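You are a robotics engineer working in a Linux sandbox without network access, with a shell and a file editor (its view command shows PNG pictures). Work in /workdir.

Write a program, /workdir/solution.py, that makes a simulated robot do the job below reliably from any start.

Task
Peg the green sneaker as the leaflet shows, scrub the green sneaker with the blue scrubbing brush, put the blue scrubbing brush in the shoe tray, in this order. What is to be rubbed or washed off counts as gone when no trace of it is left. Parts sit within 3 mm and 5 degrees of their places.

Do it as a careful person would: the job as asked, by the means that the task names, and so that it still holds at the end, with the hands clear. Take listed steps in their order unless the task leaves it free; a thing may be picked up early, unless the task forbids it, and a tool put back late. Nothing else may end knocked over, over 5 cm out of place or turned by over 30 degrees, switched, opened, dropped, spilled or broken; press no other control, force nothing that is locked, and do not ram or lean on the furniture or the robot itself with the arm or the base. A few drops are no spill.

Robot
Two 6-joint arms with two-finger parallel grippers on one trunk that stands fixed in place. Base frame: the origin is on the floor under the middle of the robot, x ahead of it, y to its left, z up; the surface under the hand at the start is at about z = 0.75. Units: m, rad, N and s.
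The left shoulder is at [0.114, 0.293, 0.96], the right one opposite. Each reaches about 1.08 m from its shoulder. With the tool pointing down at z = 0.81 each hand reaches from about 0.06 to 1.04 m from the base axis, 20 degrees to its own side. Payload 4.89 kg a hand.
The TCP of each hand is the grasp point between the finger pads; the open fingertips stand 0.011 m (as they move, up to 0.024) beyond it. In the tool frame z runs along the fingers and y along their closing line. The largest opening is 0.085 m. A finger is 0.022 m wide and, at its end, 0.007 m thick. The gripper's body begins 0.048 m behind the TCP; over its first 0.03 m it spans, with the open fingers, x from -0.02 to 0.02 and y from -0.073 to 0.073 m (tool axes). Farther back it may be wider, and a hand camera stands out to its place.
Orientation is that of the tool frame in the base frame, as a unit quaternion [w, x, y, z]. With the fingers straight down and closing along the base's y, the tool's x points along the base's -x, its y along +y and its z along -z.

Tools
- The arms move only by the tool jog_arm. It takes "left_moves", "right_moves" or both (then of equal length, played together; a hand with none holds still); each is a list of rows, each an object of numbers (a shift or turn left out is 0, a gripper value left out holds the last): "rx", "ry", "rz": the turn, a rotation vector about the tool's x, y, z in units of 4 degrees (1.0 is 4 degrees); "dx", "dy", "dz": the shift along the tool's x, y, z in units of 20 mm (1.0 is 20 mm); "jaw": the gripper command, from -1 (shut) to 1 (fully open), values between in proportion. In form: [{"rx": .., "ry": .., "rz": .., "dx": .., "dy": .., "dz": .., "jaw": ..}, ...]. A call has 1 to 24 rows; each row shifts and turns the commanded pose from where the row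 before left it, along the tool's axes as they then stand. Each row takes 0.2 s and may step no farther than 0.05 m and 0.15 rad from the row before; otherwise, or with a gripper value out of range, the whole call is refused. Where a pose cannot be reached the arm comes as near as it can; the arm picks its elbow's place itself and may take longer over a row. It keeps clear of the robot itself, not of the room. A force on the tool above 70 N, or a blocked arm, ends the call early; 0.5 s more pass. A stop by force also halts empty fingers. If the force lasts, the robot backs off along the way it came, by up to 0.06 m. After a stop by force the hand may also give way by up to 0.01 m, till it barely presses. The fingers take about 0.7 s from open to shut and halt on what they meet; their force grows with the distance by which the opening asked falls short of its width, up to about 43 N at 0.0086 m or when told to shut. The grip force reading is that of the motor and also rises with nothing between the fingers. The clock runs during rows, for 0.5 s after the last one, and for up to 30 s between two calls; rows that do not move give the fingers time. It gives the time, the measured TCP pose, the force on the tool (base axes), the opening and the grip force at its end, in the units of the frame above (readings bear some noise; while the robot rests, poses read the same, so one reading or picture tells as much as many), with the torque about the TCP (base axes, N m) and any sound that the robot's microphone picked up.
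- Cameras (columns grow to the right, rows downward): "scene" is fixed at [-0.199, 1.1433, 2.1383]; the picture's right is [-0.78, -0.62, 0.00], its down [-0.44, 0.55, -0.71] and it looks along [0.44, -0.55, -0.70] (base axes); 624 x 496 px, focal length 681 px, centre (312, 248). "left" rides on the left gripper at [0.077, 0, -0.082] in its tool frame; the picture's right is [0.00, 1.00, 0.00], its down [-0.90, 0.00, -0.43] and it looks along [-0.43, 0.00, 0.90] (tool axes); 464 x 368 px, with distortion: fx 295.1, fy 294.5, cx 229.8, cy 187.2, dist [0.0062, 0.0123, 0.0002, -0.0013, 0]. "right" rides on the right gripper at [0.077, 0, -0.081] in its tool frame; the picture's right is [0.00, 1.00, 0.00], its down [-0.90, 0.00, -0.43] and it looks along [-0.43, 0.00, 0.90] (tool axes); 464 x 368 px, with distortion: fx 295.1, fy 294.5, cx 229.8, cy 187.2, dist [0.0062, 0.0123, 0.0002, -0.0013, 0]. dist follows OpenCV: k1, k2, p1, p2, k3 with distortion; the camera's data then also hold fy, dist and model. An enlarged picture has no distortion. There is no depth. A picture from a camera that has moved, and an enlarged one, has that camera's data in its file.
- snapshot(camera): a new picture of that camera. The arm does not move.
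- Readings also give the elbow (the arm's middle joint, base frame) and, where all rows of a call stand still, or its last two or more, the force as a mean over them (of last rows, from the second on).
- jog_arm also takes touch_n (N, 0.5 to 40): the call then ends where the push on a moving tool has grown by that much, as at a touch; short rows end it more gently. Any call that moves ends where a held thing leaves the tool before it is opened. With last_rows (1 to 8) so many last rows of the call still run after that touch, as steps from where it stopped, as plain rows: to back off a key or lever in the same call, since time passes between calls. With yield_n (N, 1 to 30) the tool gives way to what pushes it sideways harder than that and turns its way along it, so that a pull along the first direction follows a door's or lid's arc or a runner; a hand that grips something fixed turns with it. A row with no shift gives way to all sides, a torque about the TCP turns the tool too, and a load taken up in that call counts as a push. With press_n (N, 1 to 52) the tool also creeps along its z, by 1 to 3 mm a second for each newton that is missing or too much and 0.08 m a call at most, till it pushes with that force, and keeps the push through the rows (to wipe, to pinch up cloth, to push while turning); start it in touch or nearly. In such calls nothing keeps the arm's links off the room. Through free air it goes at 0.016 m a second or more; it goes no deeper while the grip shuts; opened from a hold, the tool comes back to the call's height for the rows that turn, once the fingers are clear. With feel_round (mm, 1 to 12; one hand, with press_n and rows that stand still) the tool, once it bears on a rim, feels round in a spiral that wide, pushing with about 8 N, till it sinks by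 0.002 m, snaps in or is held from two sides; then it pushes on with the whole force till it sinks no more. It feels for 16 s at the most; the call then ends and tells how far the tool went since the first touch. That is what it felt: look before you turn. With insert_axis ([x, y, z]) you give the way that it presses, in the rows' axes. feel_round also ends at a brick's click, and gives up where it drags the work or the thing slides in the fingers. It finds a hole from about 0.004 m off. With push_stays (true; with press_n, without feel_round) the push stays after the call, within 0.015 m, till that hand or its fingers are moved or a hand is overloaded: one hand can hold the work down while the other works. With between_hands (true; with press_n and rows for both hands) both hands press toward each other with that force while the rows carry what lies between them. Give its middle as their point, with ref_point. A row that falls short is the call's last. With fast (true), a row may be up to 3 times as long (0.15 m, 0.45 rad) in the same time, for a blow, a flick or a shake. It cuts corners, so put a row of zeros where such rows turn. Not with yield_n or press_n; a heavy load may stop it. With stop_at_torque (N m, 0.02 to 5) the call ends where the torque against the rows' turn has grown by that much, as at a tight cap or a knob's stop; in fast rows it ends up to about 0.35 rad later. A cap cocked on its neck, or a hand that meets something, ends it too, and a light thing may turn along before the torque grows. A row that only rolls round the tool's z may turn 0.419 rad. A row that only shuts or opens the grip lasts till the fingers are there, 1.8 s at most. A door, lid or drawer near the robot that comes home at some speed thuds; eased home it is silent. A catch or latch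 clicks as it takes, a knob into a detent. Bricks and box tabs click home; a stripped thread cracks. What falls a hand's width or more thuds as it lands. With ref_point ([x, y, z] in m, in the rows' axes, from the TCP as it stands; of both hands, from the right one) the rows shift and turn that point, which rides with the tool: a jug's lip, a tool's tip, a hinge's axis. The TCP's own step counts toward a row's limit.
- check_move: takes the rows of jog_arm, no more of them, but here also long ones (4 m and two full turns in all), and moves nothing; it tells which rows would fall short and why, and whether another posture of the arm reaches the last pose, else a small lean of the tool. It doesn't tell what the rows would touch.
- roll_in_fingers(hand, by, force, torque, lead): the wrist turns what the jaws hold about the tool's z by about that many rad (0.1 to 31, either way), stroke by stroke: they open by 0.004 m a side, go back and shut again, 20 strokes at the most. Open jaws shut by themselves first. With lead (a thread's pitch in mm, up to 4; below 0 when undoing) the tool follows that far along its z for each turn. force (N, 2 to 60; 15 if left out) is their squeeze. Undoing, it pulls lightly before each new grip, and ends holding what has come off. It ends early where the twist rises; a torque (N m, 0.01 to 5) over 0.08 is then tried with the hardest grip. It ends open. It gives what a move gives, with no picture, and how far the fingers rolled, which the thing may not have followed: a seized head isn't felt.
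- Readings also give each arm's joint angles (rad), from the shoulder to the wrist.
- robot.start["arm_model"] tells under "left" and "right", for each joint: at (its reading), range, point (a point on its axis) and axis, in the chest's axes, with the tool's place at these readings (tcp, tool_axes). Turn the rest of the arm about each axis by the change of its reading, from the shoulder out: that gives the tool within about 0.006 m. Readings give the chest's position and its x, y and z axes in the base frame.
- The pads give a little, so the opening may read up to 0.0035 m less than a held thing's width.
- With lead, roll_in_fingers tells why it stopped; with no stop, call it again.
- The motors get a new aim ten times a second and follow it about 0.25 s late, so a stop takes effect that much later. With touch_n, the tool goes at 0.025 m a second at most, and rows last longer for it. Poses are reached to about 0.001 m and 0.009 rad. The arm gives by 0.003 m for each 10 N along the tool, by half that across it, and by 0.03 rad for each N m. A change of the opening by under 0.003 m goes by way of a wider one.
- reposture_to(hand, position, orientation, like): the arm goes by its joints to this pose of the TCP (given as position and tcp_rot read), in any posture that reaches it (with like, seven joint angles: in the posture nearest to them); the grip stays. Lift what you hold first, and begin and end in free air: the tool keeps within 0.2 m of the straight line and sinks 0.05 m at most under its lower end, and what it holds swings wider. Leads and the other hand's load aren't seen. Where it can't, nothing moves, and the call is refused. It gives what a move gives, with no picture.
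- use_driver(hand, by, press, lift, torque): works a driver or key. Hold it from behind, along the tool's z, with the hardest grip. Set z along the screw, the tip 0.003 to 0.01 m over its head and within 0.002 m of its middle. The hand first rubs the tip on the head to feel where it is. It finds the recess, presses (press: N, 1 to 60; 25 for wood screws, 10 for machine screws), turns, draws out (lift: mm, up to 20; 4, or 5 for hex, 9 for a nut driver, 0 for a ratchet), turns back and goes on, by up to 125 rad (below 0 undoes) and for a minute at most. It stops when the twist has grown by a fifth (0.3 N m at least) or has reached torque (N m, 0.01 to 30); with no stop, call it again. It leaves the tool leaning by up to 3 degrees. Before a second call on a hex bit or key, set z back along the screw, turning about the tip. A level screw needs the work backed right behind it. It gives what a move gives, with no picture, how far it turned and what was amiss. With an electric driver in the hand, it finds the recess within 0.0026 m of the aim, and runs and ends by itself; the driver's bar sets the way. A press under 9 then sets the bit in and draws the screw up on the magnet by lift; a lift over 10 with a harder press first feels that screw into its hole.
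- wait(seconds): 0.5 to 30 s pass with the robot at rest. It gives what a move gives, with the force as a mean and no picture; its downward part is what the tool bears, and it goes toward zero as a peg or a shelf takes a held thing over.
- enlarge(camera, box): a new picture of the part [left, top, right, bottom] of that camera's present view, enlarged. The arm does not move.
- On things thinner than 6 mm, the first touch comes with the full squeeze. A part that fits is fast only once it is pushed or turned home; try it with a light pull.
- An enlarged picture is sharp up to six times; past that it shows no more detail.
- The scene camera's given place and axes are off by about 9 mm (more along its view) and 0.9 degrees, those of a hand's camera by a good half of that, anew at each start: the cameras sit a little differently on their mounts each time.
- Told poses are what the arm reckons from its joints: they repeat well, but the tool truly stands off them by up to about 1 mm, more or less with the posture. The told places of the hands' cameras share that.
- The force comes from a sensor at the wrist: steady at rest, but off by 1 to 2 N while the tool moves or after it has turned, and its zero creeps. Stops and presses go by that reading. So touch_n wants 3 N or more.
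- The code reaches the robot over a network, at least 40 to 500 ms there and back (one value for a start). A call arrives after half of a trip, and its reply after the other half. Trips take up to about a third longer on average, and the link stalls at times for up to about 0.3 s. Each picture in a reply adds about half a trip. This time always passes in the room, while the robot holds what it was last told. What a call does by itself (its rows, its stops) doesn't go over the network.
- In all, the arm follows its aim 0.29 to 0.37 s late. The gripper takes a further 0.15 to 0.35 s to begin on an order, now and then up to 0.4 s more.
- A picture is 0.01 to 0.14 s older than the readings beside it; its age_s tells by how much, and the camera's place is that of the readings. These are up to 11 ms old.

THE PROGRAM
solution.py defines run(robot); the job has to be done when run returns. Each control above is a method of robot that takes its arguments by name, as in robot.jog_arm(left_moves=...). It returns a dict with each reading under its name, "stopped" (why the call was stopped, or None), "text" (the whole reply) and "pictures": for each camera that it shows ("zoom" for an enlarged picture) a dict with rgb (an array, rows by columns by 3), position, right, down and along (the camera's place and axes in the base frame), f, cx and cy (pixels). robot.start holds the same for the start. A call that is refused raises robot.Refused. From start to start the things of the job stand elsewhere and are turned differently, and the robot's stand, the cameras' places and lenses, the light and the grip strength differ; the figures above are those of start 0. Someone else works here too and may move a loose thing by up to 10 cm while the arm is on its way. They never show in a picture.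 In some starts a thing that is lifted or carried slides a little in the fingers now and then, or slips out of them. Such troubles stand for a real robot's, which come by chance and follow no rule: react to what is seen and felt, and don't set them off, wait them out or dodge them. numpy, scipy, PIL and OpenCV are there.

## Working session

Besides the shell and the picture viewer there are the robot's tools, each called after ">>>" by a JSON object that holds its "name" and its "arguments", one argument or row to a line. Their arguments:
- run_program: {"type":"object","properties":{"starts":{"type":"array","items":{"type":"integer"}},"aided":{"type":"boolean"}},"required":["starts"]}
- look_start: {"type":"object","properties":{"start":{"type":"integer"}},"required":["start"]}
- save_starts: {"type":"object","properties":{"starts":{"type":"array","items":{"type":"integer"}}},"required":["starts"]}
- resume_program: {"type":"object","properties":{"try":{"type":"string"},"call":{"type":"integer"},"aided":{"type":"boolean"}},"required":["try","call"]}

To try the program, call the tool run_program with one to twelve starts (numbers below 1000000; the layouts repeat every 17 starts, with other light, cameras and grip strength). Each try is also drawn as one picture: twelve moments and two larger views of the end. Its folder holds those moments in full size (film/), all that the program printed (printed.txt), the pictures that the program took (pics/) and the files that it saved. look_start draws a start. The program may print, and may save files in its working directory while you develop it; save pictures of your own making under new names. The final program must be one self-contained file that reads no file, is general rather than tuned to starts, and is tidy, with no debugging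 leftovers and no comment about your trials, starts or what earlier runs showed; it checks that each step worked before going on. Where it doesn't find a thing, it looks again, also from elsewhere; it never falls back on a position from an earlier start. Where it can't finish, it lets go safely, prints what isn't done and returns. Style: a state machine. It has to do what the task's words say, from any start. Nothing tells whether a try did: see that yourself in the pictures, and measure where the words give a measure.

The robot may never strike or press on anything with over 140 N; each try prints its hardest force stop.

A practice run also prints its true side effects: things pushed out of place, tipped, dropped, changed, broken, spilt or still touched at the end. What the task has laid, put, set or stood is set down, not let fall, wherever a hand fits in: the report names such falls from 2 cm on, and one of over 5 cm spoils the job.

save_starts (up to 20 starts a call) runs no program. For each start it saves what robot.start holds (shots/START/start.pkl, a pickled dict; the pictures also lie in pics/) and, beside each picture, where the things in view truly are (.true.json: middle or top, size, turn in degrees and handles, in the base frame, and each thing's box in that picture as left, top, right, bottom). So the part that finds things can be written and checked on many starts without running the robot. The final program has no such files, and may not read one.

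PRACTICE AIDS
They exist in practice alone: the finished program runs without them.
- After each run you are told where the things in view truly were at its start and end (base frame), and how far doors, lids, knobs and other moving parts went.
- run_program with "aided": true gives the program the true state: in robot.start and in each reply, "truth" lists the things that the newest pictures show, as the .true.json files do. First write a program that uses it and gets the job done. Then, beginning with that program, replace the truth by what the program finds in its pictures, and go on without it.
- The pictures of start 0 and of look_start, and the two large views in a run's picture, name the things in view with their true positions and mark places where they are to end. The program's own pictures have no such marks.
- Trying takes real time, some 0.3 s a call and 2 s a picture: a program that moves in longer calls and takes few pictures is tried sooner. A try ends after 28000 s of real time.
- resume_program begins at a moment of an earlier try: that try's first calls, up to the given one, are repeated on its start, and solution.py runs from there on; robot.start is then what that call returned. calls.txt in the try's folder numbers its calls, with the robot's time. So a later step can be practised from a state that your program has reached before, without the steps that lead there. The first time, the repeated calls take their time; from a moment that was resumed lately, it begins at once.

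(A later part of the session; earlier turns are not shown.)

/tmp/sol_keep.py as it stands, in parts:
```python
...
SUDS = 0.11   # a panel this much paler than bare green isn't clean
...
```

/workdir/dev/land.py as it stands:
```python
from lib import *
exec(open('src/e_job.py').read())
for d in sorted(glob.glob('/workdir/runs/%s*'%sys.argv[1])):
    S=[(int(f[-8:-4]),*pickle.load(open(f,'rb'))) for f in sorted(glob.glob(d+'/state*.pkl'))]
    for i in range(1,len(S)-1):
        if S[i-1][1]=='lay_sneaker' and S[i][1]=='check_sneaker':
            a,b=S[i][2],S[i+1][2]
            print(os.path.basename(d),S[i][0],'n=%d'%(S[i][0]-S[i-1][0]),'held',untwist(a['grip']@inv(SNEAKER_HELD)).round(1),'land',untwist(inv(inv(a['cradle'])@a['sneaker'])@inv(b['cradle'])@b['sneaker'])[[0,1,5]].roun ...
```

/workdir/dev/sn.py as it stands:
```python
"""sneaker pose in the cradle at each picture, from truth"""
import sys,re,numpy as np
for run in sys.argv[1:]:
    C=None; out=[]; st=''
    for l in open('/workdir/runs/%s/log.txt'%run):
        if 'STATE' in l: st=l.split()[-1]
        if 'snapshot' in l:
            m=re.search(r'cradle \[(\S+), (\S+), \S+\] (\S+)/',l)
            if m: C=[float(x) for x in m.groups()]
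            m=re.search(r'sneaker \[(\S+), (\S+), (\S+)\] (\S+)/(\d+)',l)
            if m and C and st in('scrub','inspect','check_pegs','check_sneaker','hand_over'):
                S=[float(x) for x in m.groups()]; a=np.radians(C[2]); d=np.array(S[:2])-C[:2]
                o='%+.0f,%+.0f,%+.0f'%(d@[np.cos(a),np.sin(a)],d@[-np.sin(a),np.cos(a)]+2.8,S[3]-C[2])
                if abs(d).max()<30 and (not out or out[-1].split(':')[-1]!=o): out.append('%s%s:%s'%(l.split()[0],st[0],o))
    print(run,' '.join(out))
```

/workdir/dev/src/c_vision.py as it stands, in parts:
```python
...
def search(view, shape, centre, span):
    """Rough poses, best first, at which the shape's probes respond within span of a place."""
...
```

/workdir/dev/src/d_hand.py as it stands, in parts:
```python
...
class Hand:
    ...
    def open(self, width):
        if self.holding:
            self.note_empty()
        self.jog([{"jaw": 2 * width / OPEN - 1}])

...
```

>>> {"name": "run_program", "arguments": {
  "starts": [43,45,68,69,71,73,75,76],
  "aided": true
}}

```text
start 43: the program ran to its end; ended at 740 s after 380 calls; force stops 0; side effects: none; picture: runs/039_start43/film.png
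truly, at the start (base frame, m): scrubbing cradle middle [0.551, 0.167, 0.779], turned -90.0 degrees; rest bar middle [0.727, 0.246, 0.763], turned -176.0 degrees; rest bar middle [0.795, 0.27, 0.763], turned 1.0 degrees; holding peg middle [0.847, 0.336, 0.802], turned -89.0 degrees; holding peg middle [0.847, 0.271, 0.802], turned -89.0 degrees; holding peg middle [0.848, 0.206, 0.802], turned -89.0 degrees; green sneaker middle [0.593, 0.52, 0.804], turned -1.0 degrees; blue scrubbing brush middle [0.539, -0.353, 0.765], turned -111.0 degrees; soap pump middle [0.649, -0.448, 0.912], slid to -0.0 (shut 0.0, open 0.01); pump top middle [0.648, -0.444, 0.823], turned -90.0 degrees; red water dipper middle [0.564, -0.599, 0.812], turned -113.0 degrees; soap pump bottle middle [0.648, -0.444, 0.813], turned -90.0 degrees; white spray cap middle [0.739, -0.482, 0.867], turned -102.0 degrees; white cleaner spray button middle [0.742, -0.439, 0.856], slid to -0.0 (shut 0.0, open 0.004); clear spray cap middle [0.742, -0.439, 0.848], turned -90.0 degrees; waterproofing spray can middle [0.739, -0.482, 0.805], turned -102.0 degrees
truly, at the end (base frame, m): scrubbing cradle middle [0.551, 0.167, 0.779], turned -90.0 degrees; rest bar middle [0.551, 0.116, 0.763], turned -90.0 degrees; rest bar middle [0.551, 0.266, 0.763], turned 90.0 degrees; holding peg middle [0.496, 0.003, 0.8], turned -9.0 degrees; holding peg middle [0.596, 0.162, 0.801], turned 42.0 degrees; holding peg middle [0.528, 0.33, 0.8], turned -172.0 degrees; green sneaker middle [0.547, 0.167, 0.822], turned -90.0 degrees; blue scrubbing brush middle [0.589, 0.519, 0.767], turned 179.0 degrees; shoe tray top [0.592, 0.521, 0.754], turned -91.0 degrees; soap pump middle [0.649, -0.448, 0.912], slid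 to -0.0 (shut 0.0, open 0.01); pump top middle [0.648, -0.444, 0.823], turned -90.0 degrees; red water dipper middle [0.564, -0.599, 0.812], turned -113.0 degrees; soap pump bottle middle [0.648, -0.444, 0.813], turned -90.0 degrees; white spray cap middle [0.739, -0.482, 0.867], turned -102.0 degrees; white cleaner spray button middle [0.742, -0.439, 0.856], slid to -0.0 (shut 0.0, open 0.004); clear spray cap middle [0.742, -0.439, 0.848], turned -90.0 degrees
truly, parts that move: soap pump slides from 0 (shut) to 10 (open) mm: -0 at the start, -0 to -0 on the way, -0 at the end; white cleaner spray button slides from 0 (shut) to 4 (open) mm: -0 at the start, -0 to -0 on the way, -0 at the end
The job is done.

start 45: the program ran to its end; ended at 637 s after 338 calls; force stops 0; side effects: none; picture: runs/039_start45/film.png
truly, at the start (base frame, m): scrubbing cradle middle [0.588, 0.075, 0.779], turned -90.0 degrees; rest bar middle [0.769, 0.173, 0.763], turned -3.0 degrees; rest bar middle [0.823, 0.17, 0.763], turned -3.0 degrees; holding peg middle [0.878, 0.231, 0.802], turned -93.0 degrees; holding peg middle [0.875, 0.167, 0.802], turned -93.0 degrees; holding peg middle [0.871, 0.102, 0.802], turned -93.0 degrees; green sneaker middle [0.652, 0.401, 0.804], turned 180.0 degrees; blue scrubbing brush middle [0.594, -0.424, 0.765], turned -86.0 degrees; new stud middle [0.578, 0.573, 0.776], turned -90.0 degrees; shoe tray middle [0.651, 0.402, 0.756], turned 90.0 degrees; new stud middle [0.632, 0.573, 0.776], turned -90.0 degrees; new stud middle [0.578, 0.627, 0.776], turned -90.0 degrees; stud block middle [0.605, 0.6, 0.759], turned -90.0 degrees; new stud middle [0.632, 0.627, 0.776], turned -90.0 degrees
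truly, at the end (base frame, m): scrubbing cradle middle [0.588, 0.075, 0.779], turned -90.0 degrees; rest bar middle [0.587, 0.024, 0.763], turned 90.0 degrees; rest bar middle [0.588, 0.175, 0.763], turned 90.0 degrees; holding peg middle [0.633, 0.071, 0.801], turned 49.0 degrees; holding peg middle [0.533, -0.089, 0.8], turned 7.0 degrees; holding peg middle [0.565, 0.238, 0.8], turned -169.0 degrees; green sneaker middle [0.586, 0.075, 0.822], turned -90.0 degrees; blue scrubbing brush middle [0.638, 0.386, 0.767], turned 176.0 degrees; shoe tray top [0.642, 0.387, 0.754], turned 86.0 degrees; new stud middle [0.578, 0.573, 0.776], turned -90.0 degrees; shoe tray middle [0.642, 0.387, 0.756], turned 86.0 degrees; new stud middle [0.632, 0.573, 0.776], turned -90.0 degrees; new stud middle [0.578, 0.627, 0.776], turned -90.0 degrees; stud block middle [0.605, 0.6, 0.759], turned -90.0 degrees; new stud middle [0.632, 0.627, 0.776], turned -90.0 degrees
truly, parts that move: soap pump slides from 0 (shut) to 10 (open) mm: -0 at the start, -0 to -0 on the way, -0 at the end; white cleaner spray button slides from 0 (shut) to 4 (open) mm: -0 at the start, -0 to -0 on the way, -0 at the end
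The job is done.

start 68: the program ran to its end; ended at 560 s after 321 calls; force stops 0; side effects: none; picture: runs/039_start68/film.png
truly, at the start (base frame, m): scrubbing cradle middle [0.615, 0.115, 0.779], turned -90.0 degrees; rest bar middle [0.789, 0.208, 0.763], turned 5.0 degrees; rest bar middle [0.843, 0.213, 0.763], turned 5.0 degrees; holding peg middle [0.888, 0.283, 0.802], turned -85.0 degrees; holding peg middle [0.894, 0.218, 0.802], turned -85.0 degrees; holding peg middle [0.9, 0.153, 0.802], turned -85.0 degrees; green sneaker middle [0.66, 0.446, 0.804], turned 0.0 degrees; blue scrubbing brush middle [0.575, -0.393, 0.765], turned -106.0 degrees; new stud middle [0.578, 0.623, 0.776], turned -90.0 degrees; new stud middle [0.632, 0.623, 0.776], turned -90.0 degrees; shoe tray middle [0.66, 0.445, 0.756], turned -90.0 degrees; new stud middle [0.578, 0.677, 0.776], turned -90.0 degrees; worn stud middle [0.593, 0.813, 0.91], turned -90.0 degrees; stud block middle [0.605, 0.65, 0.759], turned -90.0 degrees; new stud middle [0.632, 0.677, 0.776], turned -90.0 degrees; worn stud middle [0.643, 0.813, 0.91], turned -90.0 degrees
truly, at the end (base frame, m): scrubbing cradle middle [0.614, 0.115, 0.779], turned -90.0 degrees; rest bar middle [0.614, 0.064, 0.763], turned 90.0 degrees; rest bar middle [0.614, 0.215, 0.763], turned 91.0 degrees; holding peg middle [0.659, 0.111, 0.801], turned 47.0 degrees; holding peg middle [0.56, -0.049, 0.8], turned 11.0 degrees; holding peg middle [0.59, 0.277, 0.8], turned -165.0 degrees; green sneaker middle [0.61, 0.116, 0.822], turned -90.0 degrees; blue scrubbing brush middle [0.657, 0.446, 0.767], turned 179.0 degrees; shoe tray top [0.659, 0.446, 0.754], turned -90.0 degrees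; new stud middle [0.578, 0.623, 0.776], turned -90.0 degrees; new stud middle [0.632, 0.623, 0.776], turned -90.0 degrees; shoe tray middle [0.659, 0.446, 0.756], turned -90.0 degrees; new stud middle [0.578, 0.677, 0.776], turned -90.0 degrees; worn stud middle [0.593, 0.813, 0.91], turned -90.0 degrees; stud block middle [0.605, 0.65, 0.759], turned -90.0 degrees; new stud middle [0.632, 0.677, 0.776], turned -90.0 degrees
truly, parts that move: soap pump slides from 0 (shut) to 10 (open) mm: -0 at the start, -0 to -0 on the way, -0 at the end; white cleaner spray button slides from 0 (shut) to 4 (open) mm: -0 at the start, -0 to -0 on the way, -0 at the end
The job is done.

start 69: the program ran to its end; ended at 549 s after 333 calls; force stops 0; side effects: none; picture: runs/039_start69/film.png
truly, at the start (base frame, m): scrubbing cradle middle [0.597, 0.117, 0.779], turned -90.0 degrees; rest bar middle [0.781, 0.22, 0.763], turned 0.0 degrees; rest bar middle [0.835, 0.22, 0.763], turned 0.0 degrees; holding peg middle [0.887, 0.285, 0.802], turned -90.0 degrees; holding peg middle [0.887, 0.22, 0.802], turned -90.0 degrees; holding peg middle [0.887, 0.155, 0.802], turned -90.0 degrees; green sneaker middle [0.652, 0.47, 0.804], turned 0.0 degrees; blue scrubbing brush middle [0.565, -0.399, 0.765], turned -123.0 degrees; new stud middle [0.578, 0.623, 0.776], turned -90.0 degrees; new stud middle [0.632, 0.623, 0.776], turned -90.0 degrees; shoe tray middle [0.652, 0.469, 0.756], turned -90.0 degrees; new stud middle [0.578, 0.677, 0.776], turned -90.0 degrees; stud block middle [0.605, 0.65, 0.759], turned -90.0 degrees; new stud middle [0.632, 0.677, 0.776], turned -90.0 degrees
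truly, at the end (base frame, m): scrubbing cradle middle [0.597, 0.117, 0.779], turned -90.0 degrees; rest bar middle [0.597, 0.066, 0.763], turned 90.0 degrees; rest bar middle [0.597, 0.217, 0.763], turned 90.0 degrees; holding peg middle [0.642, 0.113, 0.801], turned 41.0 degrees; holding peg middle [0.543, -0.047, 0.8], turned 6.0 degrees; holding peg middle [0.574, 0.28, 0.8], turned -169.0 degrees; green sneaker middle [0.595, 0.117, 0.822], turned -90.0 degrees; blue scrubbing brush middle [0.649, 0.469, 0.767], turned -180.0 degrees; shoe tray top [0.651, 0.471, 0.754], turned -90.0 degrees; new stud middle [0.578, 0.623, 0.776], turned -90.0 degrees; new stud middle [0.632, 0.623, 0.776], turned -90.0 degrees; shoe tray middle [0.651, 0.471, 0.756], turned -90.0 degrees; new stud middle [0.578, 0.677, 0.776], turned -90.0 degrees; stud block middle [0.605, 0.65, 0.759], turned -90.0 degrees; new stud middle [0.632, 0.677, 0.776], turned -90.0 degrees
truly, parts that move: soap pump slides from 0 (shut) to 10 (open) mm: -0 at the start, -0 to -0 on the way, -0 at the end; white cleaner spray button slides from 0 (shut) to 4 (open) mm: -0 at the start, -0 to -0 on the way, -0 at the end
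The job is done.

start 71: the program ran to its end; ended at 626 s after 393 calls; force stops 0; side effects: none; picture: runs/039_start71/film.png
truly, at the start (base frame, m): scrubbing cradle middle [0.66, 0.119, 0.779], turned -90.0 degrees; rest bar middle [0.831, 0.22, 0.763], turned 0.0 degrees; rest bar middle [0.885, 0.22, 0.763], turned 0.0 degrees; holding peg middle [0.937, 0.285, 0.802], turned -90.0 degrees; holding peg middle [0.937, 0.22, 0.802], turned -90.0 degrees; holding peg middle [0.937, 0.155, 0.802], turned -90.0 degrees; green sneaker middle [0.708, 0.464, 0.804], turned 2.0 degrees; blue scrubbing brush middle [0.565, -0.318, 0.765], turned 89.0 degrees; new stud middle [0.628, 0.623, 0.776], turned -90.0 degrees; new stud middle [0.682, 0.623, 0.776], turned -90.0 degrees; new stud middle [0.628, 0.677, 0.776], turned -90.0 degrees; shoe tray middle [0.709, 0.463, 0.756], turned -88.0 degrees; stud block middle [0.655, 0.65, 0.759], turned -90.0 degrees; new stud middle [0.682, 0.677, 0.776], turned -90.0 degrees
truly, at the end (base frame, m): scrubbing cradle middle [0.66, 0.119, 0.779], turned -90.0 degrees; rest bar middle [0.659, 0.068, 0.763], turned 89.0 degrees; rest bar middle [0.661, 0.219, 0.763], turned 90.0 degrees; holding peg middle [0.705, 0.114, 0.801], turned 40.0 degrees; holding peg middle [0.604, -0.044, 0.8], turned 4.0 degrees; holding peg middle [0.639, 0.282, 0.8], turned -170.0 degrees; green sneaker middle [0.657, 0.118, 0.822], turned -91.0 degrees; blue scrubbing brush middle [0.704, 0.461, 0.767], turned -176.0 degrees; shoe tray top [0.708, 0.466, 0.754], turned -88.0 degrees; new stud middle [0.628, 0.623, 0.776], turned -90.0 degrees; new stud middle [0.682, 0.623, 0.776], turned -90.0 degrees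; shoe tray middle [0.708, 0.466, 0.756], turned -88.0 degrees; stud block middle [0.655, 0.65, 0.759], turned -90.0 degrees; new stud middle [0.682, 0.677, 0.776], turned -90.0 degrees
truly, parts that move: soap pump slides from 0 (shut) to 10 (open) mm: -0 at the start, -0 to -0 on the way, -0 at the end; white cleaner spray button slides from 0 (shut) to 4 (open) mm: -0 at the start, -0 to -0 on the way, -0 at the end
Setback in set_bar: the left hand lost what it held
Setback in retrieve_bar: the left hand lost what it held
The job is done.

start 73: the program ran to its end; ended at 634 s after 323 calls; force stops 0; side effects: none; picture: runs/039_start73/film.png
truly, at the start (base frame, m): scrubbing cradle middle [0.565, 0.015, 0.779], turned -90.0 degrees; rest bar middle [0.736, 0.116, 0.763], turned 4.0 degrees; rest bar middle [0.79, 0.12, 0.763], turned 4.0 degrees; holding peg middle [0.837, 0.188, 0.802], turned -86.0 degrees; holding peg middle [0.842, 0.123, 0.802], turned -86.0 degrees; holding peg middle [0.846, 0.058, 0.802], turned -86.0 degrees; green sneaker middle [0.61, 0.346, 0.804], turned 0.0 degrees; blue scrubbing brush middle [0.515, -0.5, 0.765], turned -109.0 degrees; new stud middle [0.582, 0.523, 0.776], turned -90.0 degrees; new stud middle [0.528, 0.523, 0.776], turned -90.0 degrees; shoe tray middle [0.61, 0.345, 0.756], turned -90.0 degrees; new stud middle [0.582, 0.577, 0.776], turned -90.0 degrees; new stud middle [0.528, 0.577, 0.776], turned -90.0 degrees; stud block middle [0.555, 0.55, 0.759], turned -90.0 degrees
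truly, at the end (base frame, m): scrubbing cradle middle [0.565, 0.016, 0.779], turned -90.0 degrees; rest bar middle [0.564, -0.035, 0.763], turned 89.0 degrees; rest bar middle [0.565, 0.115, 0.763], turned 90.0 degrees; holding peg middle [0.61, 0.011, 0.801], turned 52.0 degrees; holding peg middle [0.51, -0.148, 0.8], turned 17.0 degrees; holding peg middle [0.542, 0.178, 0.8], turned -158.0 degrees; green sneaker middle [0.562, 0.016, 0.822], turned -91.0 degrees; blue scrubbing brush middle [0.605, 0.345, 0.767], turned 179.0 degrees; shoe tray top [0.609, 0.346, 0.754], turned -90.0 degrees; new stud middle [0.528, 0.523, 0.776], turned -90.0 degrees; shoe tray middle [0.609, 0.346, 0.756], turned -90.0 degrees; new stud middle [0.582, 0.577, 0.776], turned -90.0 degrees; new stud middle [0.528, 0.577, 0.776], turned -90.0 degrees; stud block middle [0.555, 0.55, 0.759], turned -90.0 degrees
truly, parts that move: soap pump slides from 0 (shut) to 10 (open) mm: -0 at the start, -0 to -0 on the way, -0 at the end; white cleaner spray button slides from 0 (shut) to 4 (open) mm: -0 at the start, -0 to -0 on the way, -0 at the end
The job is done.

start 75: the program ran to its end; ended at 626 s after 349 calls; force stops 0; side effects: none; picture: runs/039_start75/film.png
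truly, at the start (base frame, m): scrubbing cradle middle [0.615, 0.065, 0.779], turned -90.0 degrees; rest bar middle [0.785, 0.166, 0.763], turned 0.0 degrees; rest bar middle [0.839, 0.166, 0.763], turned 0.0 degrees; holding peg middle [0.891, 0.232, 0.802], turned -90.0 degrees; holding peg middle [0.891, 0.167, 0.802], turned -90.0 degrees; holding peg middle [0.892, 0.102, 0.802], turned -90.0 degrees; green sneaker middle [0.66, 0.396, 0.804], turned 0.0 degrees; blue scrubbing brush middle [0.584, -0.448, 0.765], turned -110.0 degrees; new stud middle [0.578, 0.573, 0.776], turned -90.0 degrees; shoe tray middle [0.66, 0.395, 0.756], turned -90.0 degrees; new stud middle [0.632, 0.573, 0.776], turned -90.0 degrees; black-bristled shoe brush middle [0.781, -0.031, 0.768], turned -108.0 degrees; right red sneaker middle [0.735, -0.297, 0.801], turned -41.0 degrees; new stud middle [0.578, 0.627, 0.776], turned -90.0 degrees; brass wire brush middle [0.772, -0.201, 0.76], turned -83.0 degrees; stud block middle [0.605, 0.6, 0.759], turned -90.0 degrees
truly, at the end (base frame, m): scrubbing cradle middle [0.615, 0.065, 0.779], turned -90.0 degrees; rest bar middle [0.615, 0.014, 0.763], turned 89.0 degrees; rest bar middle [0.615, 0.165, 0.763], turned 90.0 degrees; holding peg middle [0.66, 0.061, 0.801], turned 45.0 degrees; holding peg middle [0.56, -0.099, 0.8], turned 11.0 degrees; holding peg middle [0.593, 0.228, 0.8], turned -166.0 degrees; green sneaker middle [0.612, 0.065, 0.822], turned -91.0 degrees; blue scrubbing brush middle [0.657, 0.394, 0.767], turned -180.0 degrees; shoe tray top [0.659, 0.396, 0.754], turned -90.0 degrees; new stud middle [0.578, 0.573, 0.776], turned -90.0 degrees; shoe tray middle [0.659, 0.396, 0.756], turned -90.0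 degrees; new stud middle [0.632, 0.573, 0.776], turned -90.0 degrees; black-bristled shoe brush middle [0.781, -0.031, 0.768], turned -108.0 degrees; right red sneaker middle [0.735, -0.297, 0.801], turned -41.0 degrees; new stud middle [0.578, 0.627, 0.776], turned -90.0 degrees; brass wire brush middle [0.772, -0.201, 0.76], turned -83.0 degrees
truly, parts that move: soap pump slides from 0 (shut) to 10 (open) mm: -0 at the start, -0 to -0 on the way, -0 at the end; white cleaner spray button slides from 0 (shut) to 4 (open) mm: -0 at the start, -0 to -0 on the way, -0 at the end
The job is done.

start 76: the program ran to its end; ended at 658 s after 320 calls; force stops 0; side effects: none; picture: runs/039_start76/film.png
truly, at the start (base frame, m): scrubbing cradle middle [0.615, 0.065, 0.779], turned -90.0 degrees; rest bar middle [0.781, 0.17, 0.763], turned 0.0 degrees; rest bar middle [0.835, 0.17, 0.763], turned 0.0 degrees; holding peg middle [0.887, 0.235, 0.802], turned -90.0 degrees; holding peg middle [0.887, 0.17, 0.802], turned -90.0 degrees; holding peg middle [0.887, 0.105, 0.802], turned -90.0 degrees; green sneaker middle [0.66, 0.396, 0.804], turned 0.0 degrees; blue scrubbing brush middle [0.589, -0.453, 0.765], turned -111.0 degrees; black-bristled shoe brush middle [0.781, -0.031, 0.768], turned -108.0 degrees; brass wire brush middle [0.772, -0.201, 0.76], turned -83.0 degrees; worn stud middle [0.593, 0.763, 0.91], turned -90.0 degrees; right red sneaker middle [0.735, -0.297, 0.801], turned -41.0 degrees; new stud middle [0.578, 0.573, 0.776], turned -90.0 degrees; black detail brush middle [0.795, -0.224, 0.76], turned -85.0 degrees; worn stud middle [0.643, 0.763, 0.91], turned -90.0 degrees; new stud middle [0.632, 0.573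, 0.776], turned -90.0 degrees
truly, at the end (base frame, m): scrubbing cradle middle [0.615, 0.065, 0.779], turned -90.0 degrees; rest bar middle [0.615, 0.014, 0.763], turned 89.0 degrees; rest bar middle [0.615, 0.164, 0.763], turned 90.0 degrees; holding peg middle [0.66, 0.061, 0.801], turned 44.0 degrees; holding peg middle [0.56, -0.099, 0.8], turned 9.0 degrees; holding peg middle [0.592, 0.228, 0.8], turned -167.0 degrees; green sneaker middle [0.611, 0.066, 0.822], turned -91.0 degrees; blue scrubbing brush middle [0.654, 0.394, 0.767], turned -178.0 degrees; shoe tray top [0.659, 0.397, 0.754], turned -90.0 degrees; black-bristled shoe brush middle [0.781, -0.031, 0.768], turned -108.0 degrees; brass wire brush middle [0.772, -0.201, 0.76], turned -83.0 degrees; right red sneaker middle [0.735, -0.297, 0.801], turned -41.0 degrees; new stud middle [0.578, 0.573, 0.776], turned -90.0 degrees; black detail brush middle [0.795, -0.224, 0.76], turned -85.0 degrees; worn stud middle [0.643, 0.763, 0.91], turned -90.0 degrees; new stud middle [0.632, 0.573, 0.776], turned -90.0 degrees
truly, parts that move: soap pump slides from 0 (shut) to 10 (open) mm: -0 at the start, -0 to -0 on the way, -0 at the end; white cleaner spray button slides from 0 (shut) to 4 (open) mm: -0 at the start, -0 to -0 on the way, -0 at the end
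The job is done.
```

```bash
cd /workdir/dev; cat > sm <<'E'
#!/bin/bash
# sm PREFIX : summary of a batch
for d in /workdir/runs/$1*; do r=$(basename $d); echo -n "$r: "; ./st $r | tr ' ' '\n' | grep -v "^[0-9]*:\(check_\|set_\|survey\)" | tr '\n' ' '; echo; grep SUDS $d/log.txt | sed 's/.*SUDS/   /; s/(.*in cradle//' | cut -c1-160; python sn.py $r | awk '{print "    ",$2,$3,"...",$(NF-1),$NF}'; grep in_hand $d/log.txt | python -c "
import sys,re,numpy as np
o=[]
for l in sys.stdin:
    v=np.array(re.search(r'slid \[(.*)\]',l).group(1).split(),float)
    if abs(v[3:]).max()>4 or abs(v[:3]).max()>6: o.append('%s:%s%s'%(l.split()[0],l.split()[3],v.round().astype(int).tolist()))
if o: print('     slid',' '.join(o).replace(', ',','))"; done
E
chmod +x sm; ./sm 039; python land.py 039
```

```text
039_start43: 21:take_bar 40:take_bar 52:take_bar 75:take_sneaker 81:lay_sneaker 97:take_sneaker 103:lay_sneaker 111:take_sneaker 117:lay_sneaker 125:take_sneaker 131:lay_sneaker 139:take_sneaker 145:lay_sneaker 155:take_peg 180:take_peg 205:take_peg 230:take_brush 250:hand_over 264:scrub 354:inspect 366:stow t=740.3 
    {'forefoot': 0.747, 'side': 0.319, 'heel': 0.445, 'groove': 0.482, 'collar': 0.299}  [-0.7 -3.6 21.5 -0.2 -0.  -0.7]
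     97c:-2,-1,-1 111c:+4,-0,+0 ... 349s:-1,-1,+0 356i:-0,-1,+0
     slid 85:SNEAKER[47,2,-24,-1,-31,-4] 349:BRUSH_DOWN[4,0,12,0,-8,0] 368:BRUSH_DOWN[-6,0,-13,0,9,0]
039_start45: 19:take_bar 38:take_bar 50:take_bar 71:take_sneaker 77:lay_sneaker 99:take_peg 124:take_peg 149:take_peg 174:take_brush 194:hand_over 208:scrub 298:inspect 310:stow 320:take_sneaker 326:lay_sneaker t=636.7 
    {'forefoot': 0.481, 'side': 0.208, 'heel': 0.488, 'groove': 0.597, 'collar': 0.256}  [-2.8 -5.3 21.5 -0.1  0.   1.2]
     97c:+1,-1,+0 216s:-0,-1,+0 ... 293s:-3,-3,+1 334c:-0,+1,+0
     slid 83:SNEAKER[43,2,-23,-1,-29,-3] 85:SNEAKER[9,0,-9,-1,-9,0]
039_start68: 19:take_bar 38:take_bar 50:take_bar 72:take_sneaker 78:lay_sneaker 96:take_peg 121:take_peg 146:take_peg 171:take_brush 191:hand_over 205:scrub 295:inspect 307:stow t=559.5 
    {'forefoot': 0.743, 'side': 0.365, 'heel': 0.389, 'groove': 0.585, 'collar': 0.265}  [-1.4 -3.2 21.  -0.1  0.2 -0.5]
     94c:-0,-0,+0 231s:-1,-0,+0 ... 274s:-2,-1,+0 290s:-1,-1,+0
039_start69: 19:take_bar 38:take_bar 50:take_bar 71:take_sneaker 77:lay_sneaker 95:take_peg 120:take_peg 144:take_peg 169:take_brush 189:hand_over 203:scrub 293:inspect 305:stow 315:take_sneaker 321:lay_sneaker t=549.1 
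    {'forefoot': 0.71, 'side': 0.401, 'heel': 0.551, 'groove': 0.616, 'collar': 0.329}  [-2.6 -4.4 21.8 -0.2  0.   0.7]
     93c:+1,+2,+0 211s:-0,+2,+0 ... 280s:-3,-1,+1 329c:-0,+1,+0
039_start71: 19:take_bar [29  SETBACK the left hand lost what it held] 34:retrieve_bar [44  SETBACK the left hand lost what it held] 49:retrieve_bar 62:take_bar 81:take_bar 93:take_bar 115:take_sneaker 121:lay_sneaker 137:take_sneaker 143:lay_sneaker 153:take_peg 179:take_peg 204:take_peg 229:take_brush 249:hand_over 263:scrub 353:inspect 365:stow 375:take_sneaker 381:lay_sneaker t=625.5 
    {'forefoot': 0.572, 'side': 0.255, 'heel': 0.341, 'groove': 0.378, 'collar': 0.296}  [-2.2 -3.7 21.8 -0.1  0.2 -0.4]
     137c:+3,-0,-1 151c:+1,+1,-1 ... 348s:-2,-0,-1 389c:+1,-0,-1
     slid 283:BRUSH_DOWN[-3,-1,-6,0,4,0] 307:BRUSH_DOWN[-3,0,-6,0,4,0]
039_start73: 21:take_bar 41:take_bar 53:take_bar 74:take_sneaker 80:lay_sneaker 98:take_peg 123:take_peg 148:take_peg 173:take_brush 193:hand_over 207:scrub 297:inspect 309:stow t=633.8 
    {'forefoot': 0.461, 'side': 0.321, 'heel': 0.482, 'groove': 0.488, 'collar': 0.255}  [-0.2 -3.  21.8 -0.1 -0.  -0.6]
     96c:+2,+1,+0 221s:+1,-0,+0 ... 292s:-0,-0,+0 299i:-0,-0,-1
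     slid 209:BRUSH_DOWN[-4,-1,-7,1,4,-1] 292:BRUSH_DOWN[2,0,7,0,-5,0]
039_start75: 19:take_bar 38:take_bar 50:take_bar 71:take_sneaker 77:lay_sneaker 93:take_sneaker 99:lay_sneaker 109:take_peg 134:take_peg 159:take_peg 184:take_brush 204:hand_over 218:scrub 309:inspect 321:stow 331:take_sneaker 337:lay_sneaker t=626.2 
    {'forefoot': 0.639, 'side': 0.235, 'heel': 0.536, 'groove': 0.611, 'collar': 0.253}  [-2.3 -5.6 21.5 -0.2  0.   1.1]
     93c:+3,-0,+0 107c:+1,+1,+0 ... 311i:-2,-2,+1 345c:-0,-0,-1
     slid 149:PEG[-1,0,-8,0,0,0] 232:BRUSH_DOWN[-7,-1,-2,0,2,-1]
039_start76: 19:take_bar 38:take_bar 50:take_bar 71:take_sneaker 77:lay_sneaker 95:take_peg 120:take_peg 145:take_peg 170:take_brush 190:hand_over 204:scrub 294:inspect 306:stow t=657.7 
    {'forefoot': 0.532, 'side': 0.286, 'heel': 0.357, 'groove': 0.482, 'collar': 0.319}  [-1.7 -3.8 21.5 -0.2  0.1 -1.1]
     93c:+1,-0,+0 145c:-0,-0,+0 ... 281s:-2,-1,-1 296i:-1,-1,-1
039_start43 95 n=14 held [-27.5  -5.7  48.8   2.2  33.6   5. ] land [-3.2 -0.3 -0.9] at [-1.8 -0.4 -0.9]
039_start43 109 n=6 held [ 0.2 -0.4 -0.  -0.1 -0.   0.2] land [ 0.9 -0.2 -0.6] at [ 3.9  0.2 -0.6]
039_start43 123 n=6 held [ 0.6 -0.2 -0.6 -0.1 -0.6  0.1] land [ 1.3 -0.2 -0.6] at [ 3.1  0.5 -0.6]
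039_start43 137 n=6 held [ 1.  -0.1 -0.4  0.  -0.5  0.1] land [ 1.6 -0.4 -0.6] at [ 2.6  0.4 -0.6]
039_start43 151 n=6 held [ 0.9 -0.  -0.4  0.  -0.4  0. ] land [ 0.5  0.  -0.3] at [ 0.8  0.9 -0.3]
039_start45 95 n=18 held [-25.7  -6.3  52.3   2.2  34.9   5.5] land [-0.3 -0.4 -0. ] at [ 1.1 -0.5 -0. ]
039_start45 332 n=6 held [ 0.6 -0.3 -1.6  0.1 -0.6  0.1] land [ 0.1  1.7 -0.2] at [ 0.3  1.3 -0.2]
039_start68 92 n=14 held [-0.4  0.4  0.   0.7 -0.2  0.8] land [-0.7  0.4 -0.1] at [ 0.7  0.3 -0.1]
039_start69 91 n=14 held [ 0.2  0.6 -0.4  0.4 -0.1  0.6] land [-0.4  1.6 -0.4] at [ 1.   1.5 -0.4]
039_start69 327 n=6 held [ 0.6  0.9 -0.7 -0.  -1.  -0.6] land [-0.4  1.8 -0.8] at [-0.1  1.3 -0.8]
039_start71 135 n=14 held [ 0.6  0.1 -0.2 -0.2 -0.8 -0.1] land [ 1.4 -0.  -0.5] at [ 2.8 -0.1 -0.5]
039_start71 149 n=6 held [ 1.8 -0.4 -1.6  0.2 -1.2  0.3] land [-0.  -0.  -0.3] at [ 0.7  0.3 -0.3]
039_start71 387 n=6 held [ 0.3  0.6 -0.6  0.3 -0.8 -0.3] land [ 0.7 -0.  -1. ] at [ 0.6 -0.4 -1. ]
039_start73 94 n=14 held [ 0.9  0.7 -0.3  0.6 -1.   0.3] land [ 0.1  0.4 -0.3] at [ 1.5  0.3 -0.3]
039_start75 91 n=14 held [ 1.4 -0.1 -1.7 -0.4 -1.5  0.1] land [ 1.2 -0.2 -0.2] at [ 2.6 -0.3 -0.2]
039_start75 105 n=6 held [ 1.3 -0.3 -1.4 -0.4 -0.9  0. ] land [ 0.7 -0.  -0.4] at [ 1.5  0.3 -0.4]
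039_start75 343 n=6 held [ 0.7 -0.5 -1.4 -0.3 -0.8  0.2] land [ 0.3 -0.1 -0.7] at [ 0.1 -0.4 -0.7]
039_start76 91 n=14 held [ 1.3 -0.3  0.   0.3 -1.3  0.5] land [-0.8 -0.1 -0.2] at [ 0.6 -0.2 -0.2]
```

```bash
cd /workdir/dev; cat > drift.py <<'E'
import sys,re,glob,numpy as np
np.set_printoptions(precision=1,suppress=True,linewidth=200)
A=[]
for d in sorted(sum([glob.glob('/workdir/runs/%s*'%p) for p in sys.argv[1:]],[])):
    C=None; out=[]; st=''
    for l in open(d+'/log.txt'):
        if 'STATE' in l:
            if st=='inspect': break
            st=l.split()[-1]; first=True
        if 'snapshot' in l:
            m=re.search(r'cradle \[(\S+), (\S+), \S+\] (\S+)/',l)
            if m: C=[float(x) for x in m.groups()]
            m=re.search(r'sneaker \[(\S+), (\S+), (\S+)\] (\S+)/(\d+)',l)
            if st=='scrub' or st=='inspect' and first:
                first=False
                if m and C:
                    S=[float(x) for x in m.groups()]; a=np.radians(C[2]); e=np.array(S[:2])-C[:2]
                    out.append([e@[np.cos(a),np.sin(a)],e@[-np.sin(a),np.cos(a)]+2.8,S[3]-C[2]])
                else: out.append([np.nan]*3)
    out=np.array(out); A.append(out)
    print(d[-7:],'u',' '.join('%+2.0f'%x for x in out[:,0]),'| v',' '.join('%+2.0f'%x for x in out[:,1]),'| yaw',' '.join('%+2.0f'%x for x in out[:,2]))
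n=max(set(map(len,A)),key=list(map(len,A)).count); M=np.nanmean([a-a[0] for a in A if len(a)==n],0)
for k in range(3): print('uvy'[k],M[:,k])
E
python drift.py 038 039; W=170 ./lg 039_start75 218 246;  W=170 ./lg 039_start75 276 312
```

```text
start57 u +1 +1 +1 -0 -0 -0 -1 -1 -1 -2 -2 -2 -1 -1 -1 | v +1 +1 +1 +1 +1 +1 +1 +1 +1 +1 +1 +1 +1 +1 +1 | yaw -1 -1 -1 -1 -1 -1 -1 -1 -1 -1 -1 -1 -1 -1 -1
start62 u +1 +1 +1 -0 -0 -0 -0 -1 -1 -1 -2 -1 -1 -0 -0 | v +1 -0 -0 -0 -0 -0 -0 -0 -0 -0 -0 -0 -0 -0 -0 | yaw +0 +0 +0 +0 +0 +0 -1 -1 -1 -1 -1 -1 -1 -1 -1
start70 u +1 +0 +0 -1 -1 -1 -2 -2 -3 -3 -3 -3 -3 -3 -2 | v +1 +1 +1 +1 +1 +1 +1 +1 -0 -0 -0 -0 -1 -1 -1 | yaw +0 +0 +0 +0 +0 +0 +0 +0 +0 +0 -1 -1 +1 +1 +0
start72 u -0 -0 -0 -1 -1 -1 -2 -2 -2 -3 -3 -3 -3 -2 -1 | v +1 +1 +1 +1 +1 +1 +1 +1 -0 -0 -0 -0 -1 -1 -1 | yaw +0 +0 +0 -1 -1 -1 -1 -1 -1 -1 -1 -1 +0 +0 +0
start43 u +1 -0 -0 -0 -0 -1 -1 -1 -1 -2 -2 -2 -1 -1 -0 | v +1 +1 +1 +1 +1 +1 -0 -0 -0 -0 -0 -0 -0 -1 -1 | yaw +0 +0 +0 +0 +0 -1 -1 -1 -1 -1 -1 -1 +0 +0 +0
start45 u +1 -0 -0 -1 -1 -1 -1 -2 -2 -2 -3 -2 -3 -3 -3 | v -1 -1 -1 -1 -1 -1 -1 -1 -1 -1 -1 -1 -2 -3 -3 | yaw +0 +0 +0 +0 +0 +0 -1 -1 -1 -1 -1 -1 +1 +1 +1
start68 u -0 -0 -0 -0 -1 -1 -1 -1 -2 -2 -2 -2 -2 -1 -1 | v -0 -0 -0 -0 -0 -0 -0 -0 -0 -0 -0 -1 -1 -1 -1 | yaw +0 +0 +0 +0 +0 +0 +0 +0 +0 +0 +0 +0 +0 +0 +0
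start69 u +1 -0 -0 -0 -1 -1 -1 -2 -2 -2 -2 -2 -3 -3 -3 | v +2 +2 +2 +1 +1 +1 +1 +1 +1 +1 +1 +1 -1 -1 -1 | yaw +0 +0 +0 +0 +0 +0 -1 -1 -1 -1 -1 -1 +1 +1 +1
start71 u +1 -0 -0 -0 -1 -1 -1 -2 -2 -2 -3 -2 -2 -2 -2 | v +1 +1 +1 +1 +1 +1 +1 +1 +1 +1 +1 +1 +1 -0 -0 | yaw -1 -1 -1 -1 -1 -1 -1 -1 -1 -1 -1 -1 -1 -1 -1
start73 u +2 +2 +1 +1 +1 +1 +1 -0 -0 -0 -0 -0 -0 -0 -0 | v +1 +1 -0 -0 -0 -0 -0 -0 -0 -0 -0 -0 -0 -0 -0 | yaw +0 +0 +0 +0 +0 -1 -1 -1 -1 -1 -1 -1 -1 +0 -1
start75 u +1 +1 -0 -0 -0 -1 -1 -2 -2 -2 -2 -2 -4 -3 -2 | v +1 -0 -0 -0 -0 -0 -0 -0 -0 -0 -0 -0 -2 -2 -2 | yaw +0 +0 -1 -1 -1 -1 -1 -1 -1 -1 -1 -1 +1 +1 +1
start76 u +1 -0 -0 -1 -1 -1 -2 -2 -3 -3 -3 -3 -2 -2 -1 | v -0 -0 -0 -0 -0 -0 -0 -0 -0 -0 -1 -1 -1 -1 -1 | yaw +0 +0 +0 +0 -1 -1 -1 -1 -1 -1 -1 -1 -1 -1 -1
u [ 0.  -0.5 -0.7 -1.2 -1.4 -1.6 -1.9 -2.4 -2.7 -2.9 -3.2 -2.9 -3.  -2.7 -2.2]
v [ 0.  -0.2 -0.3 -0.3 -0.3 -0.3 -0.4 -0.4 -0.6 -0.6 -0.7 -0.8 -1.3 -1.6 -1.6]
y [ 0.   0.  -0.1 -0.2 -0.2 -0.4 -0.7 -0.7 -0.7 -0.7 -0.8 -0.8  0.1  0.2  0. ]
 218 376.1 jog r 15 [ 429.8 -560.9 1079.4] F [-0.6,1.1,2.5] M [-0.11,-0.13,0.06] gap 0.0499 0.2 
 218 376.1 STATE scrub
 219 378.2 jog l 6 [570.6 -98.7 917.2] F [-3.4,1.4,3.7] M [-0.44,-0.37,-0.19] gap 0.0467 27.9 
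 220 378.2 in_hand BRUSH_DOWN (495.3 -77.7 881.4 | yaw 178.9 tilt 27.9) q 0.93 of 10 slid [-1.3 -1.2 -3.5 0.2 2.3 -1.1]
 221 379.9 jog l 2 [570.2 -91.6 902.7] F [-2.8,1.4,4.0] M [-0.5,-0.3,-0.15] gap 0.0467 27.5 
 222 381.7 jog l 8 {'touch_n': 3} [569.7 -88.2 894.9] F [-0.5,-0.3,0.1] M [0.05,-0.07,-0.05] gap 0.0467 27.8 row 6 (left touch 
 223 385.8 jog l 16 {'press_n': 3.0} [567.6 75.5 911. ] F [1.3,-4.0,4.7] M [0.07,0.23,0.01] gap 0.0467 27.8 
 224 387.2 jog l 2 [560.2 82.1 930.6] F [1.1,-1.3,-2.6] M [0.12,0.06,-0.05] gap 0.0467 27.5 
 225 389.6 jog l 8 [576.7 -98.4 914.1] F [-0.5,-0.1,-0.5] M [0.06,-0.07,-0.04] gap 0.0467 28.1 
 226 389.6 in_hand BRUSH_DOWN (499.3 -80.5 881.6 | yaw -178.6 tilt 28.4) q 0.96 of 10 slid [ 0.1 0.1 0.4 0.1 -0.3 0.1]
 227 391.4 jog l 2 [575.3 -90.4 900.3] F [-0.5,-0.4,-0.7] M [0.08,-0.08,-0.02] gap 0.0467 27.6 
 228 393.1 jog l 8 {'touch_n': 3} [574.3 -87.9 893.4] F [0.1,-0.5,1.8] M [-0.03,0.01,0.0] gap 0.0467 27.9 row 5 (left touch 
 229 397.3 jog l 15 {'press_n': 3.0} [603.6 75.6 903.7] F [1.4,-0.7,1.8] M [0.08,0.18,-0.01] gap 0.0467 27.5 
 230 398.7 jog l 2 [601.1 76.7 927.3] F [1.4,-0.2,-0.8] M [0.08,0.21,-0.05] gap 0.0467 27.5 
 231 401.2 jog l 8 [569.9 -99.5 916.4] F [0.2,0.2,1.2] M [-0.07,0.07,0.0] gap 0.0467 27.0 
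 232 401.2 in_hand BRUSH_DOWN (501.4 -77.4 879.8 | yaw 178.0 tilt 28.3) q 0.90 of 10 slid [-7.1 -1.4 -1.9 -0.1 2.1 -1. ]
 233 403.0 jog l 2 [563.9 -91.3 902.3] F [0.3,-0.4,0.6] M [0.02,0.06,0.02] gap 0.0467 27.5 
 234 405.0 jog l 8 {'touch_n': 3} [563.2 -87. 893.4] F [-0.8,-0.1,0.6] M [-0.01,-0.14,-0.06] gap 0.0467 27.7 row 6 (left touch 
 235 409.1 jog l 16 {'press_n': 3.0} [561. 76.2 910.4] F [1.1,-3.2,4.1] M [0.0,0.15,0.01] gap 0.0467 27.1 
 236 410.4 jog l 2 [553.8 81.7 930.6] F [1.4,-0.5,-2.5] M [0.04,0.1,-0.05] gap 0.0467 27.3 
 237 412.9 jog l 8 [570.2 -98.2 913.4] F [-0.7,0.1,0.3] M [-0.03,-0.09,-0.03] gap 0.0467 27.8 
 238 412.9 in_hand BRUSH_DOWN (498.4 -78.8 879.4 | yaw 180.0 tilt 28.2) q 0.94 of 10 slid [1.3 0.1 0.1 0. 0.3 0. ]
 239 414.6 jog l 2 [570.7 -91.3 900.2] F [-0.2,-0.1,-0.5] M [0.04,-0.07,0.01] gap 0.0467 27.4 
 240 416.4 jog l 8 {'touch_n': 3} [570.2 -87.4 892.3] F [0.2,-0.1,1.1] M [-0.05,0.05,0.0] gap 0.0467 27.7 row 5 (left touch 
 241 420.3 jog l 15 {'press_n': 3.0} [600. 74.3 904.7] F [0.1,-1.0,4.5] M [-0.03,0.11,-0.03] gap 0.0467 27.5 
 242 421.6 jog l 2 [596.9 76.5 926.3] F [0.5,-0.7,-1.7] M [0.11,0.03,-0.01] gap 0.0467 27.4 
 243 424.1 jog l 8 [565.6 -98.9 913.5] F [-0.3,-0.5,0.4] M [0.07,-0.03,-0.01] gap 0.0467 27.4 
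 244 424.1 in_hand BRUSH_DOWN (496.2 -78.2 876.4 | yaw 179.1 tilt 28.3) q 0.91 of 10 slid [-0.5 0. 0.1 0.1 -0.3 -0. ]
 245 425.6 jog l 1 [564.8 -91.2 901. ] F [-0.7,0.5,-0.2] M [-0.04,-0.1,-0.04] gap 0.0467 27.6 
 246 427.4 jog l 8 {'touch_n': 3} [564.6 -87.3 892.8] F [-0.2,-1.6,0.3] M [0.14,0.0,0.02] gap 0.0467 27.5 row 6 (left touch 
 276 484.6 jog l 8 {'touch_n': 3} [570.4 -86.2 892.7] F [-0.1,-1.0,0.1] M [0.09,-0.04,0.0] gap 0.0467 27.7 row 6 (left touch 
 277 488.5 jog l 15 {'press_n': 3.0} [600.4 76.1 905.8] F [0.7,-0.7,6.1] M [-0.18,0.15,-0.02] gap 0.0467 27.9 
 278 489.8 jog l 2 [597.2 77.2 926.6] F [1.2,-0.5,-2.0] M [0.08,0.15,-0.04] gap 0.0467 27.4 
 279 490.9 jog l 1 [596.7 78.6 930.8] F [0.9,-0.2,-2.5] M [0.02,0.08,-0.04] gap 0.0467 27.3 
 280 492.2 jog l 2 [606.2 74.4 932.8] F [0.9,0.3,-2.1] M [-0.06,0.06,-0.05] gap 0.0467 28.0 
 281 492.2 in_hand BRUSH_DOWN (531.9 72.0 896.5 | yaw 179.5 tilt 6.2) q 1.00 of 10 slid [ 0.5 0. 1.1 -0.2 -0.8 0.1]
 282 494.0 jog l 2 [603.8 72.2 917.7] F [1.4,-0.5,-0.9] M [0.09,0.16,-0.05] gap 0.0467 27.8 
 283 496.0 jog l 8 {'touch_n': 3} [601.7 71.2 906.5] F [-1.2,1.0,0.5] M [-0.13,-0.2,0.01] gap 0.0467 27.5 row 7 (left touch 
 284 501.7 jog l 24 {'press_n': 3.0} [595.9 128.1 898. ] F [-0.5,-0.6,1.3] M [-0.12,-0.17,0.02] gap 0.0467 28.0 
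 285 504.0 jog l 7 {'press_n': 3.0} [594.9 130.1 897.8] F [-1.2,4.1,4.9] M [-0.21,-0.15,-0.05] gap 0.0467 27.6 
 286 505.3 jog l 2 [588.7 131.5 919.7] F [-0.8,0.3,-1.7] M [-0.07,-0.18,-0.01] gap 0.0467 27.4 
 287 506.8 jog l 3 [562.8 72.3 936.8] F [-0.4,1.0,-2.0] M [-0.17,-0.11,-0.04] gap 0.0467 27.5 
 288 506.8 in_hand BRUSH_DOWN (496.2 62.1 889.5 | yaw -179.0 tilt 13.8) q 0.93 of 10 slid [-0.2 0. 0.6 -0. -0.5 -0. ]
 289 508.6 jog l 2 [561.9 69.1 921.3] F [-1.0,0.4,-1.0] M [-0.06,-0.16,-0.01] gap 0.0467 27.7 
 290 510.3 jog l 8 {'touch_n': 3} [562. 67.4 913.7] F [1.0,-0.4,-0.2] M [0.04,0.09,0.01] gap 0.0467 27.3 row 5 (left touch 
 291 516.0 jog l 24 {'press_n': 3.0} [561.6 119.4 903.2] F [0.3,-3.0,4.5] M [-0.09,0.07,0.09] gap 0.0467 27.6 
 292 521.7 jog l 24 {'press_n': 3.0} [561.5 188.7 888.4] F [2.3,-2.2,4.7] M [0.01,0.23,-0.02] gap 0.0467 27.4 
 293 527.0 jog l 22 {'press_n': 3.0} [561.8 205.7 882.2] F [0.7,4.3,0.0] M [-0.01,0.01,-0.1] gap 0.0467 27.7 
 294 528.3 jog l 2 [554.5 214.7 902.3] F [0.7,-0.4,-1.3] M [-0.05,0.04,-0.06] gap 0.0467 28.0 
 295 530.4 jog l 6 [573.7 115.1 925.6] F [-0.2,-0.1,-0.1] M [-0.01,-0.03,0.02] gap 0.0467 27.4 
 296 530.4 in_hand BRUSH_DOWN (512.5 109.2 872.1 | yaw -178.9 tilt 12.7) q 0.89 of 10 slid [ 1.1 -0.2 3.6 -0.4 -2.6 0.1]
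 297 532.2 jog l 2 [574.3 113.6 909.5] F [-0.3,-0.3,0.2] M [0.04,-0.04,0.03] gap 0.0467 28.0 
 298 533.6 jog l 8 {'touch_n': 3} [575.4 113.1 905.9] F [1.3,1.1,0.2] M [-0.14,0.06,-0.04] gap 0.0467 28.0 row 4 (left touch 
 299 539.3 jog l 24 {'press_n': 3.0} [578.7 173.3 891.3] F [-0.2,0.1,6.1] M [-0.13,0.16,-0.08] gap 0.0467 27.3 
 300 545.0 jog l 24 {'press_n': 3.0} [578.8 192.8 885.3] F [-0.1,0.0,3.1] M [0.0,0.18,-0.05] gap 0.0467 27.4 
 301 547.9 jog l 10 {'press_n': 3.0} [579.2 194.2 884.3] F [-0.2,3.8,2.7] M [-0.05,0.09,-0.14] gap 0.0467 27.6 
 302 549.3 jog l 2 [568.3 200.8 904.5] F [0.5,0.4,-1.2] M [-0.08,-0.04,-0.09] gap 0.0467 27.4 
 303 551.2 jog l 5 [633.6 156.3 923.6] F [0.5,0.9,0.4] M [-0.11,0.05,-0.05] gap 0.0467 26.8 
 304 551.2 in_hand BRUSH_DOWN (564.4 151.2 881.8 | yaw 179.6 tilt 8.4) q 0.99 of 10 slid [ 0.9 0.1 2.7 0.2 -1.8 -0.1]
 305 553.0 jog l 2 [633.3 154.3 907.1] F [1.1,1.0,-0.5] M [-0.12,0.11,-0.07] gap 0.0467 28.0 
 306 554.9 jog l 8 {'touch_n': 3} [633.9 152.9 898.1] F [-1.4,-0.5,0.3] M [0.08,-0.17,0.05] gap 0.0467 28.0 row 6 (left touch 
 307 560.6 jog l 24 {'press_n': 3.0} [633.1 212.7 876.2] F [0.9,1.0,4.7] M [-0.02,-0.01,0.02] gap 0.0467 28.1 
 308 564.5 jog l 15 {'press_n': 3.0} [632.8 206.5 880.1] F [0.4,2.2,0.5] M [0.03,-0.07,0.02] gap 0.0467 27.7 
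 309 565.8 jog l 2 [625.5 220.4 898.6] F [0.4,-1.3,-1.6] M [0.03,-0.04,-0.03] gap 0.0467 27.2 
 309 565.8 STATE inspect
 310 567.9 jog l 6 [ 630.2 118.8 1025.7] F [0.7,-0.7,-1.0] M [0.02,0.1,-0.03] gap 0.0467 27.5 
```

```bash
cd /workdir/dev; cat om.py; ls *.py | tr '\n' ' '; grep -n "snapshot" /workdir/runs/039_start75/log.txt | awk '{print $2}' | tr '\n' ' '
```

```text
"""om.py RUN.. [from=N] : ortho maps of the sneaker from the zooms"""
from lib import *
Z=np.load('shoe2.npz')['Z']-754; k=3
xs,ys=np.meshgrid(np.arange(-146,146,1/k),np.arange(62,-72,-1/k))
G=np.dstack([xs,ys,cv2.remap(Z.astype(np.float32),(xs+155).astype(np.float32),(90-ys).astype(np.float32),cv2.INTER_LINEAR)])
def maps(run,lo=0,hi=1e9):
    out=[]
    sts=sorted(glob.glob('/workdir/runs/%s/state*.pkl'%run))
    for f in sorted(glob.glob('/workdir/runs/%s/z*.pkl'%run)):
        n=int(f[-8:-4])
        if not lo<=n<=hi: continue
        S=level(pickle.load(open([s for s in sts if int(s[-8:-4])<n][-1],'rb'))[1]['sneaker'],772)
        v=vload(run,n,'z'); p,q=fit([v],SNEAKER,S,in_view=0.2)
        out.append((n,q,v.sample(v.project(apply(p,G)))))
    return out
def blend(ms):
    A=np.array([m[2] for m in ms]); blue=A[...,2]>1.12*A[...,0]; blue&=A[...,2]>1.02*A[...,1]
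    for a,b in zip(A,blue): a[cv2.dilate(b.astype(np.uint8),np.ones((7,7)))>0]=np.nan
    pale=(A[...,0]+A[...,2])/2/A[...,1]; i=np.nanargmin(np.where(np.isnan(pale),9,pale),0)
    return np.take_along_axis(A,i[None,...,None],0)[0]
def show(c):
    rgb=(np.nan_to_num(c)**2*255).astype(np.uint8); pale=np.nan_to_num((c[...,0]+c[...,2])/2/c[...,1]); pale=cv2.GaussianBlur(pale,(0,0),1.5)
    base=np.median(pale[(abs(xs+62)<8)&(abs(ys-40)<8)]); br=cv2.GaussianBlur(np.nan_to_num(c[...,2]/(c[...,0]+1e-6)),(0,0),2); b0=np.median(br[(abs(xs+100)<15)&(abs(ys-2)<5)])
    heat=np.where(pale<0.9,(pale-base+0.02)/0.14,(br-b0+0.01)/0.06)
    return [rgb,cv2.applyColorMap(np.clip(heat*255,0,255).astype(np.uint8),cv2.COLORMAP_TURBO)[...,::-1].copy()]
if __name__=='__main__':
    ims=[]
    for a in sys.argv[1:]:
        run,*r=a.split(':'); ms=maps(run,*map(int,r)); print(a,[(m[0],round(m[1],2)) for m in ms]); im=show(blend(ms)); cv2.putText(im[0],a,(5,15),0,0.5,(255,255,0)); ims+=im
    mont(ims,2)
_r.py _r2.py _r3.py _r4.py _r5.py b1.py b2.py ba.py build.py chk.py data.py drift.py e1.py ed.py geo.py hook.py kin.py land.py lib.py mont.py om.py reach.py refine.py sn.py su.py t1.py t10.py t11.py t12.py t13.py t14.py t2.py t3.py t4.py t5.py t6.py t7.py t8.py t9.py tr.py u1.py u2.py u3.py u4.py u5.py v1.py v2.py xlib.py 3 5 7 9 11 13 15 17 19 21 24 30 38 40 43 52 55 61 69 71 74 79 81 83 85 87 93 96 101 107 109 112 116 124 129 134 137 141 149 154 159 162 166 174 179 184 186 188 190 192 194 196 198 201 210 220 226 232 238 244 250 256 262 268 274 281 288 296 304 311 314 317 320 323 329 331 334 339 345 347 
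```

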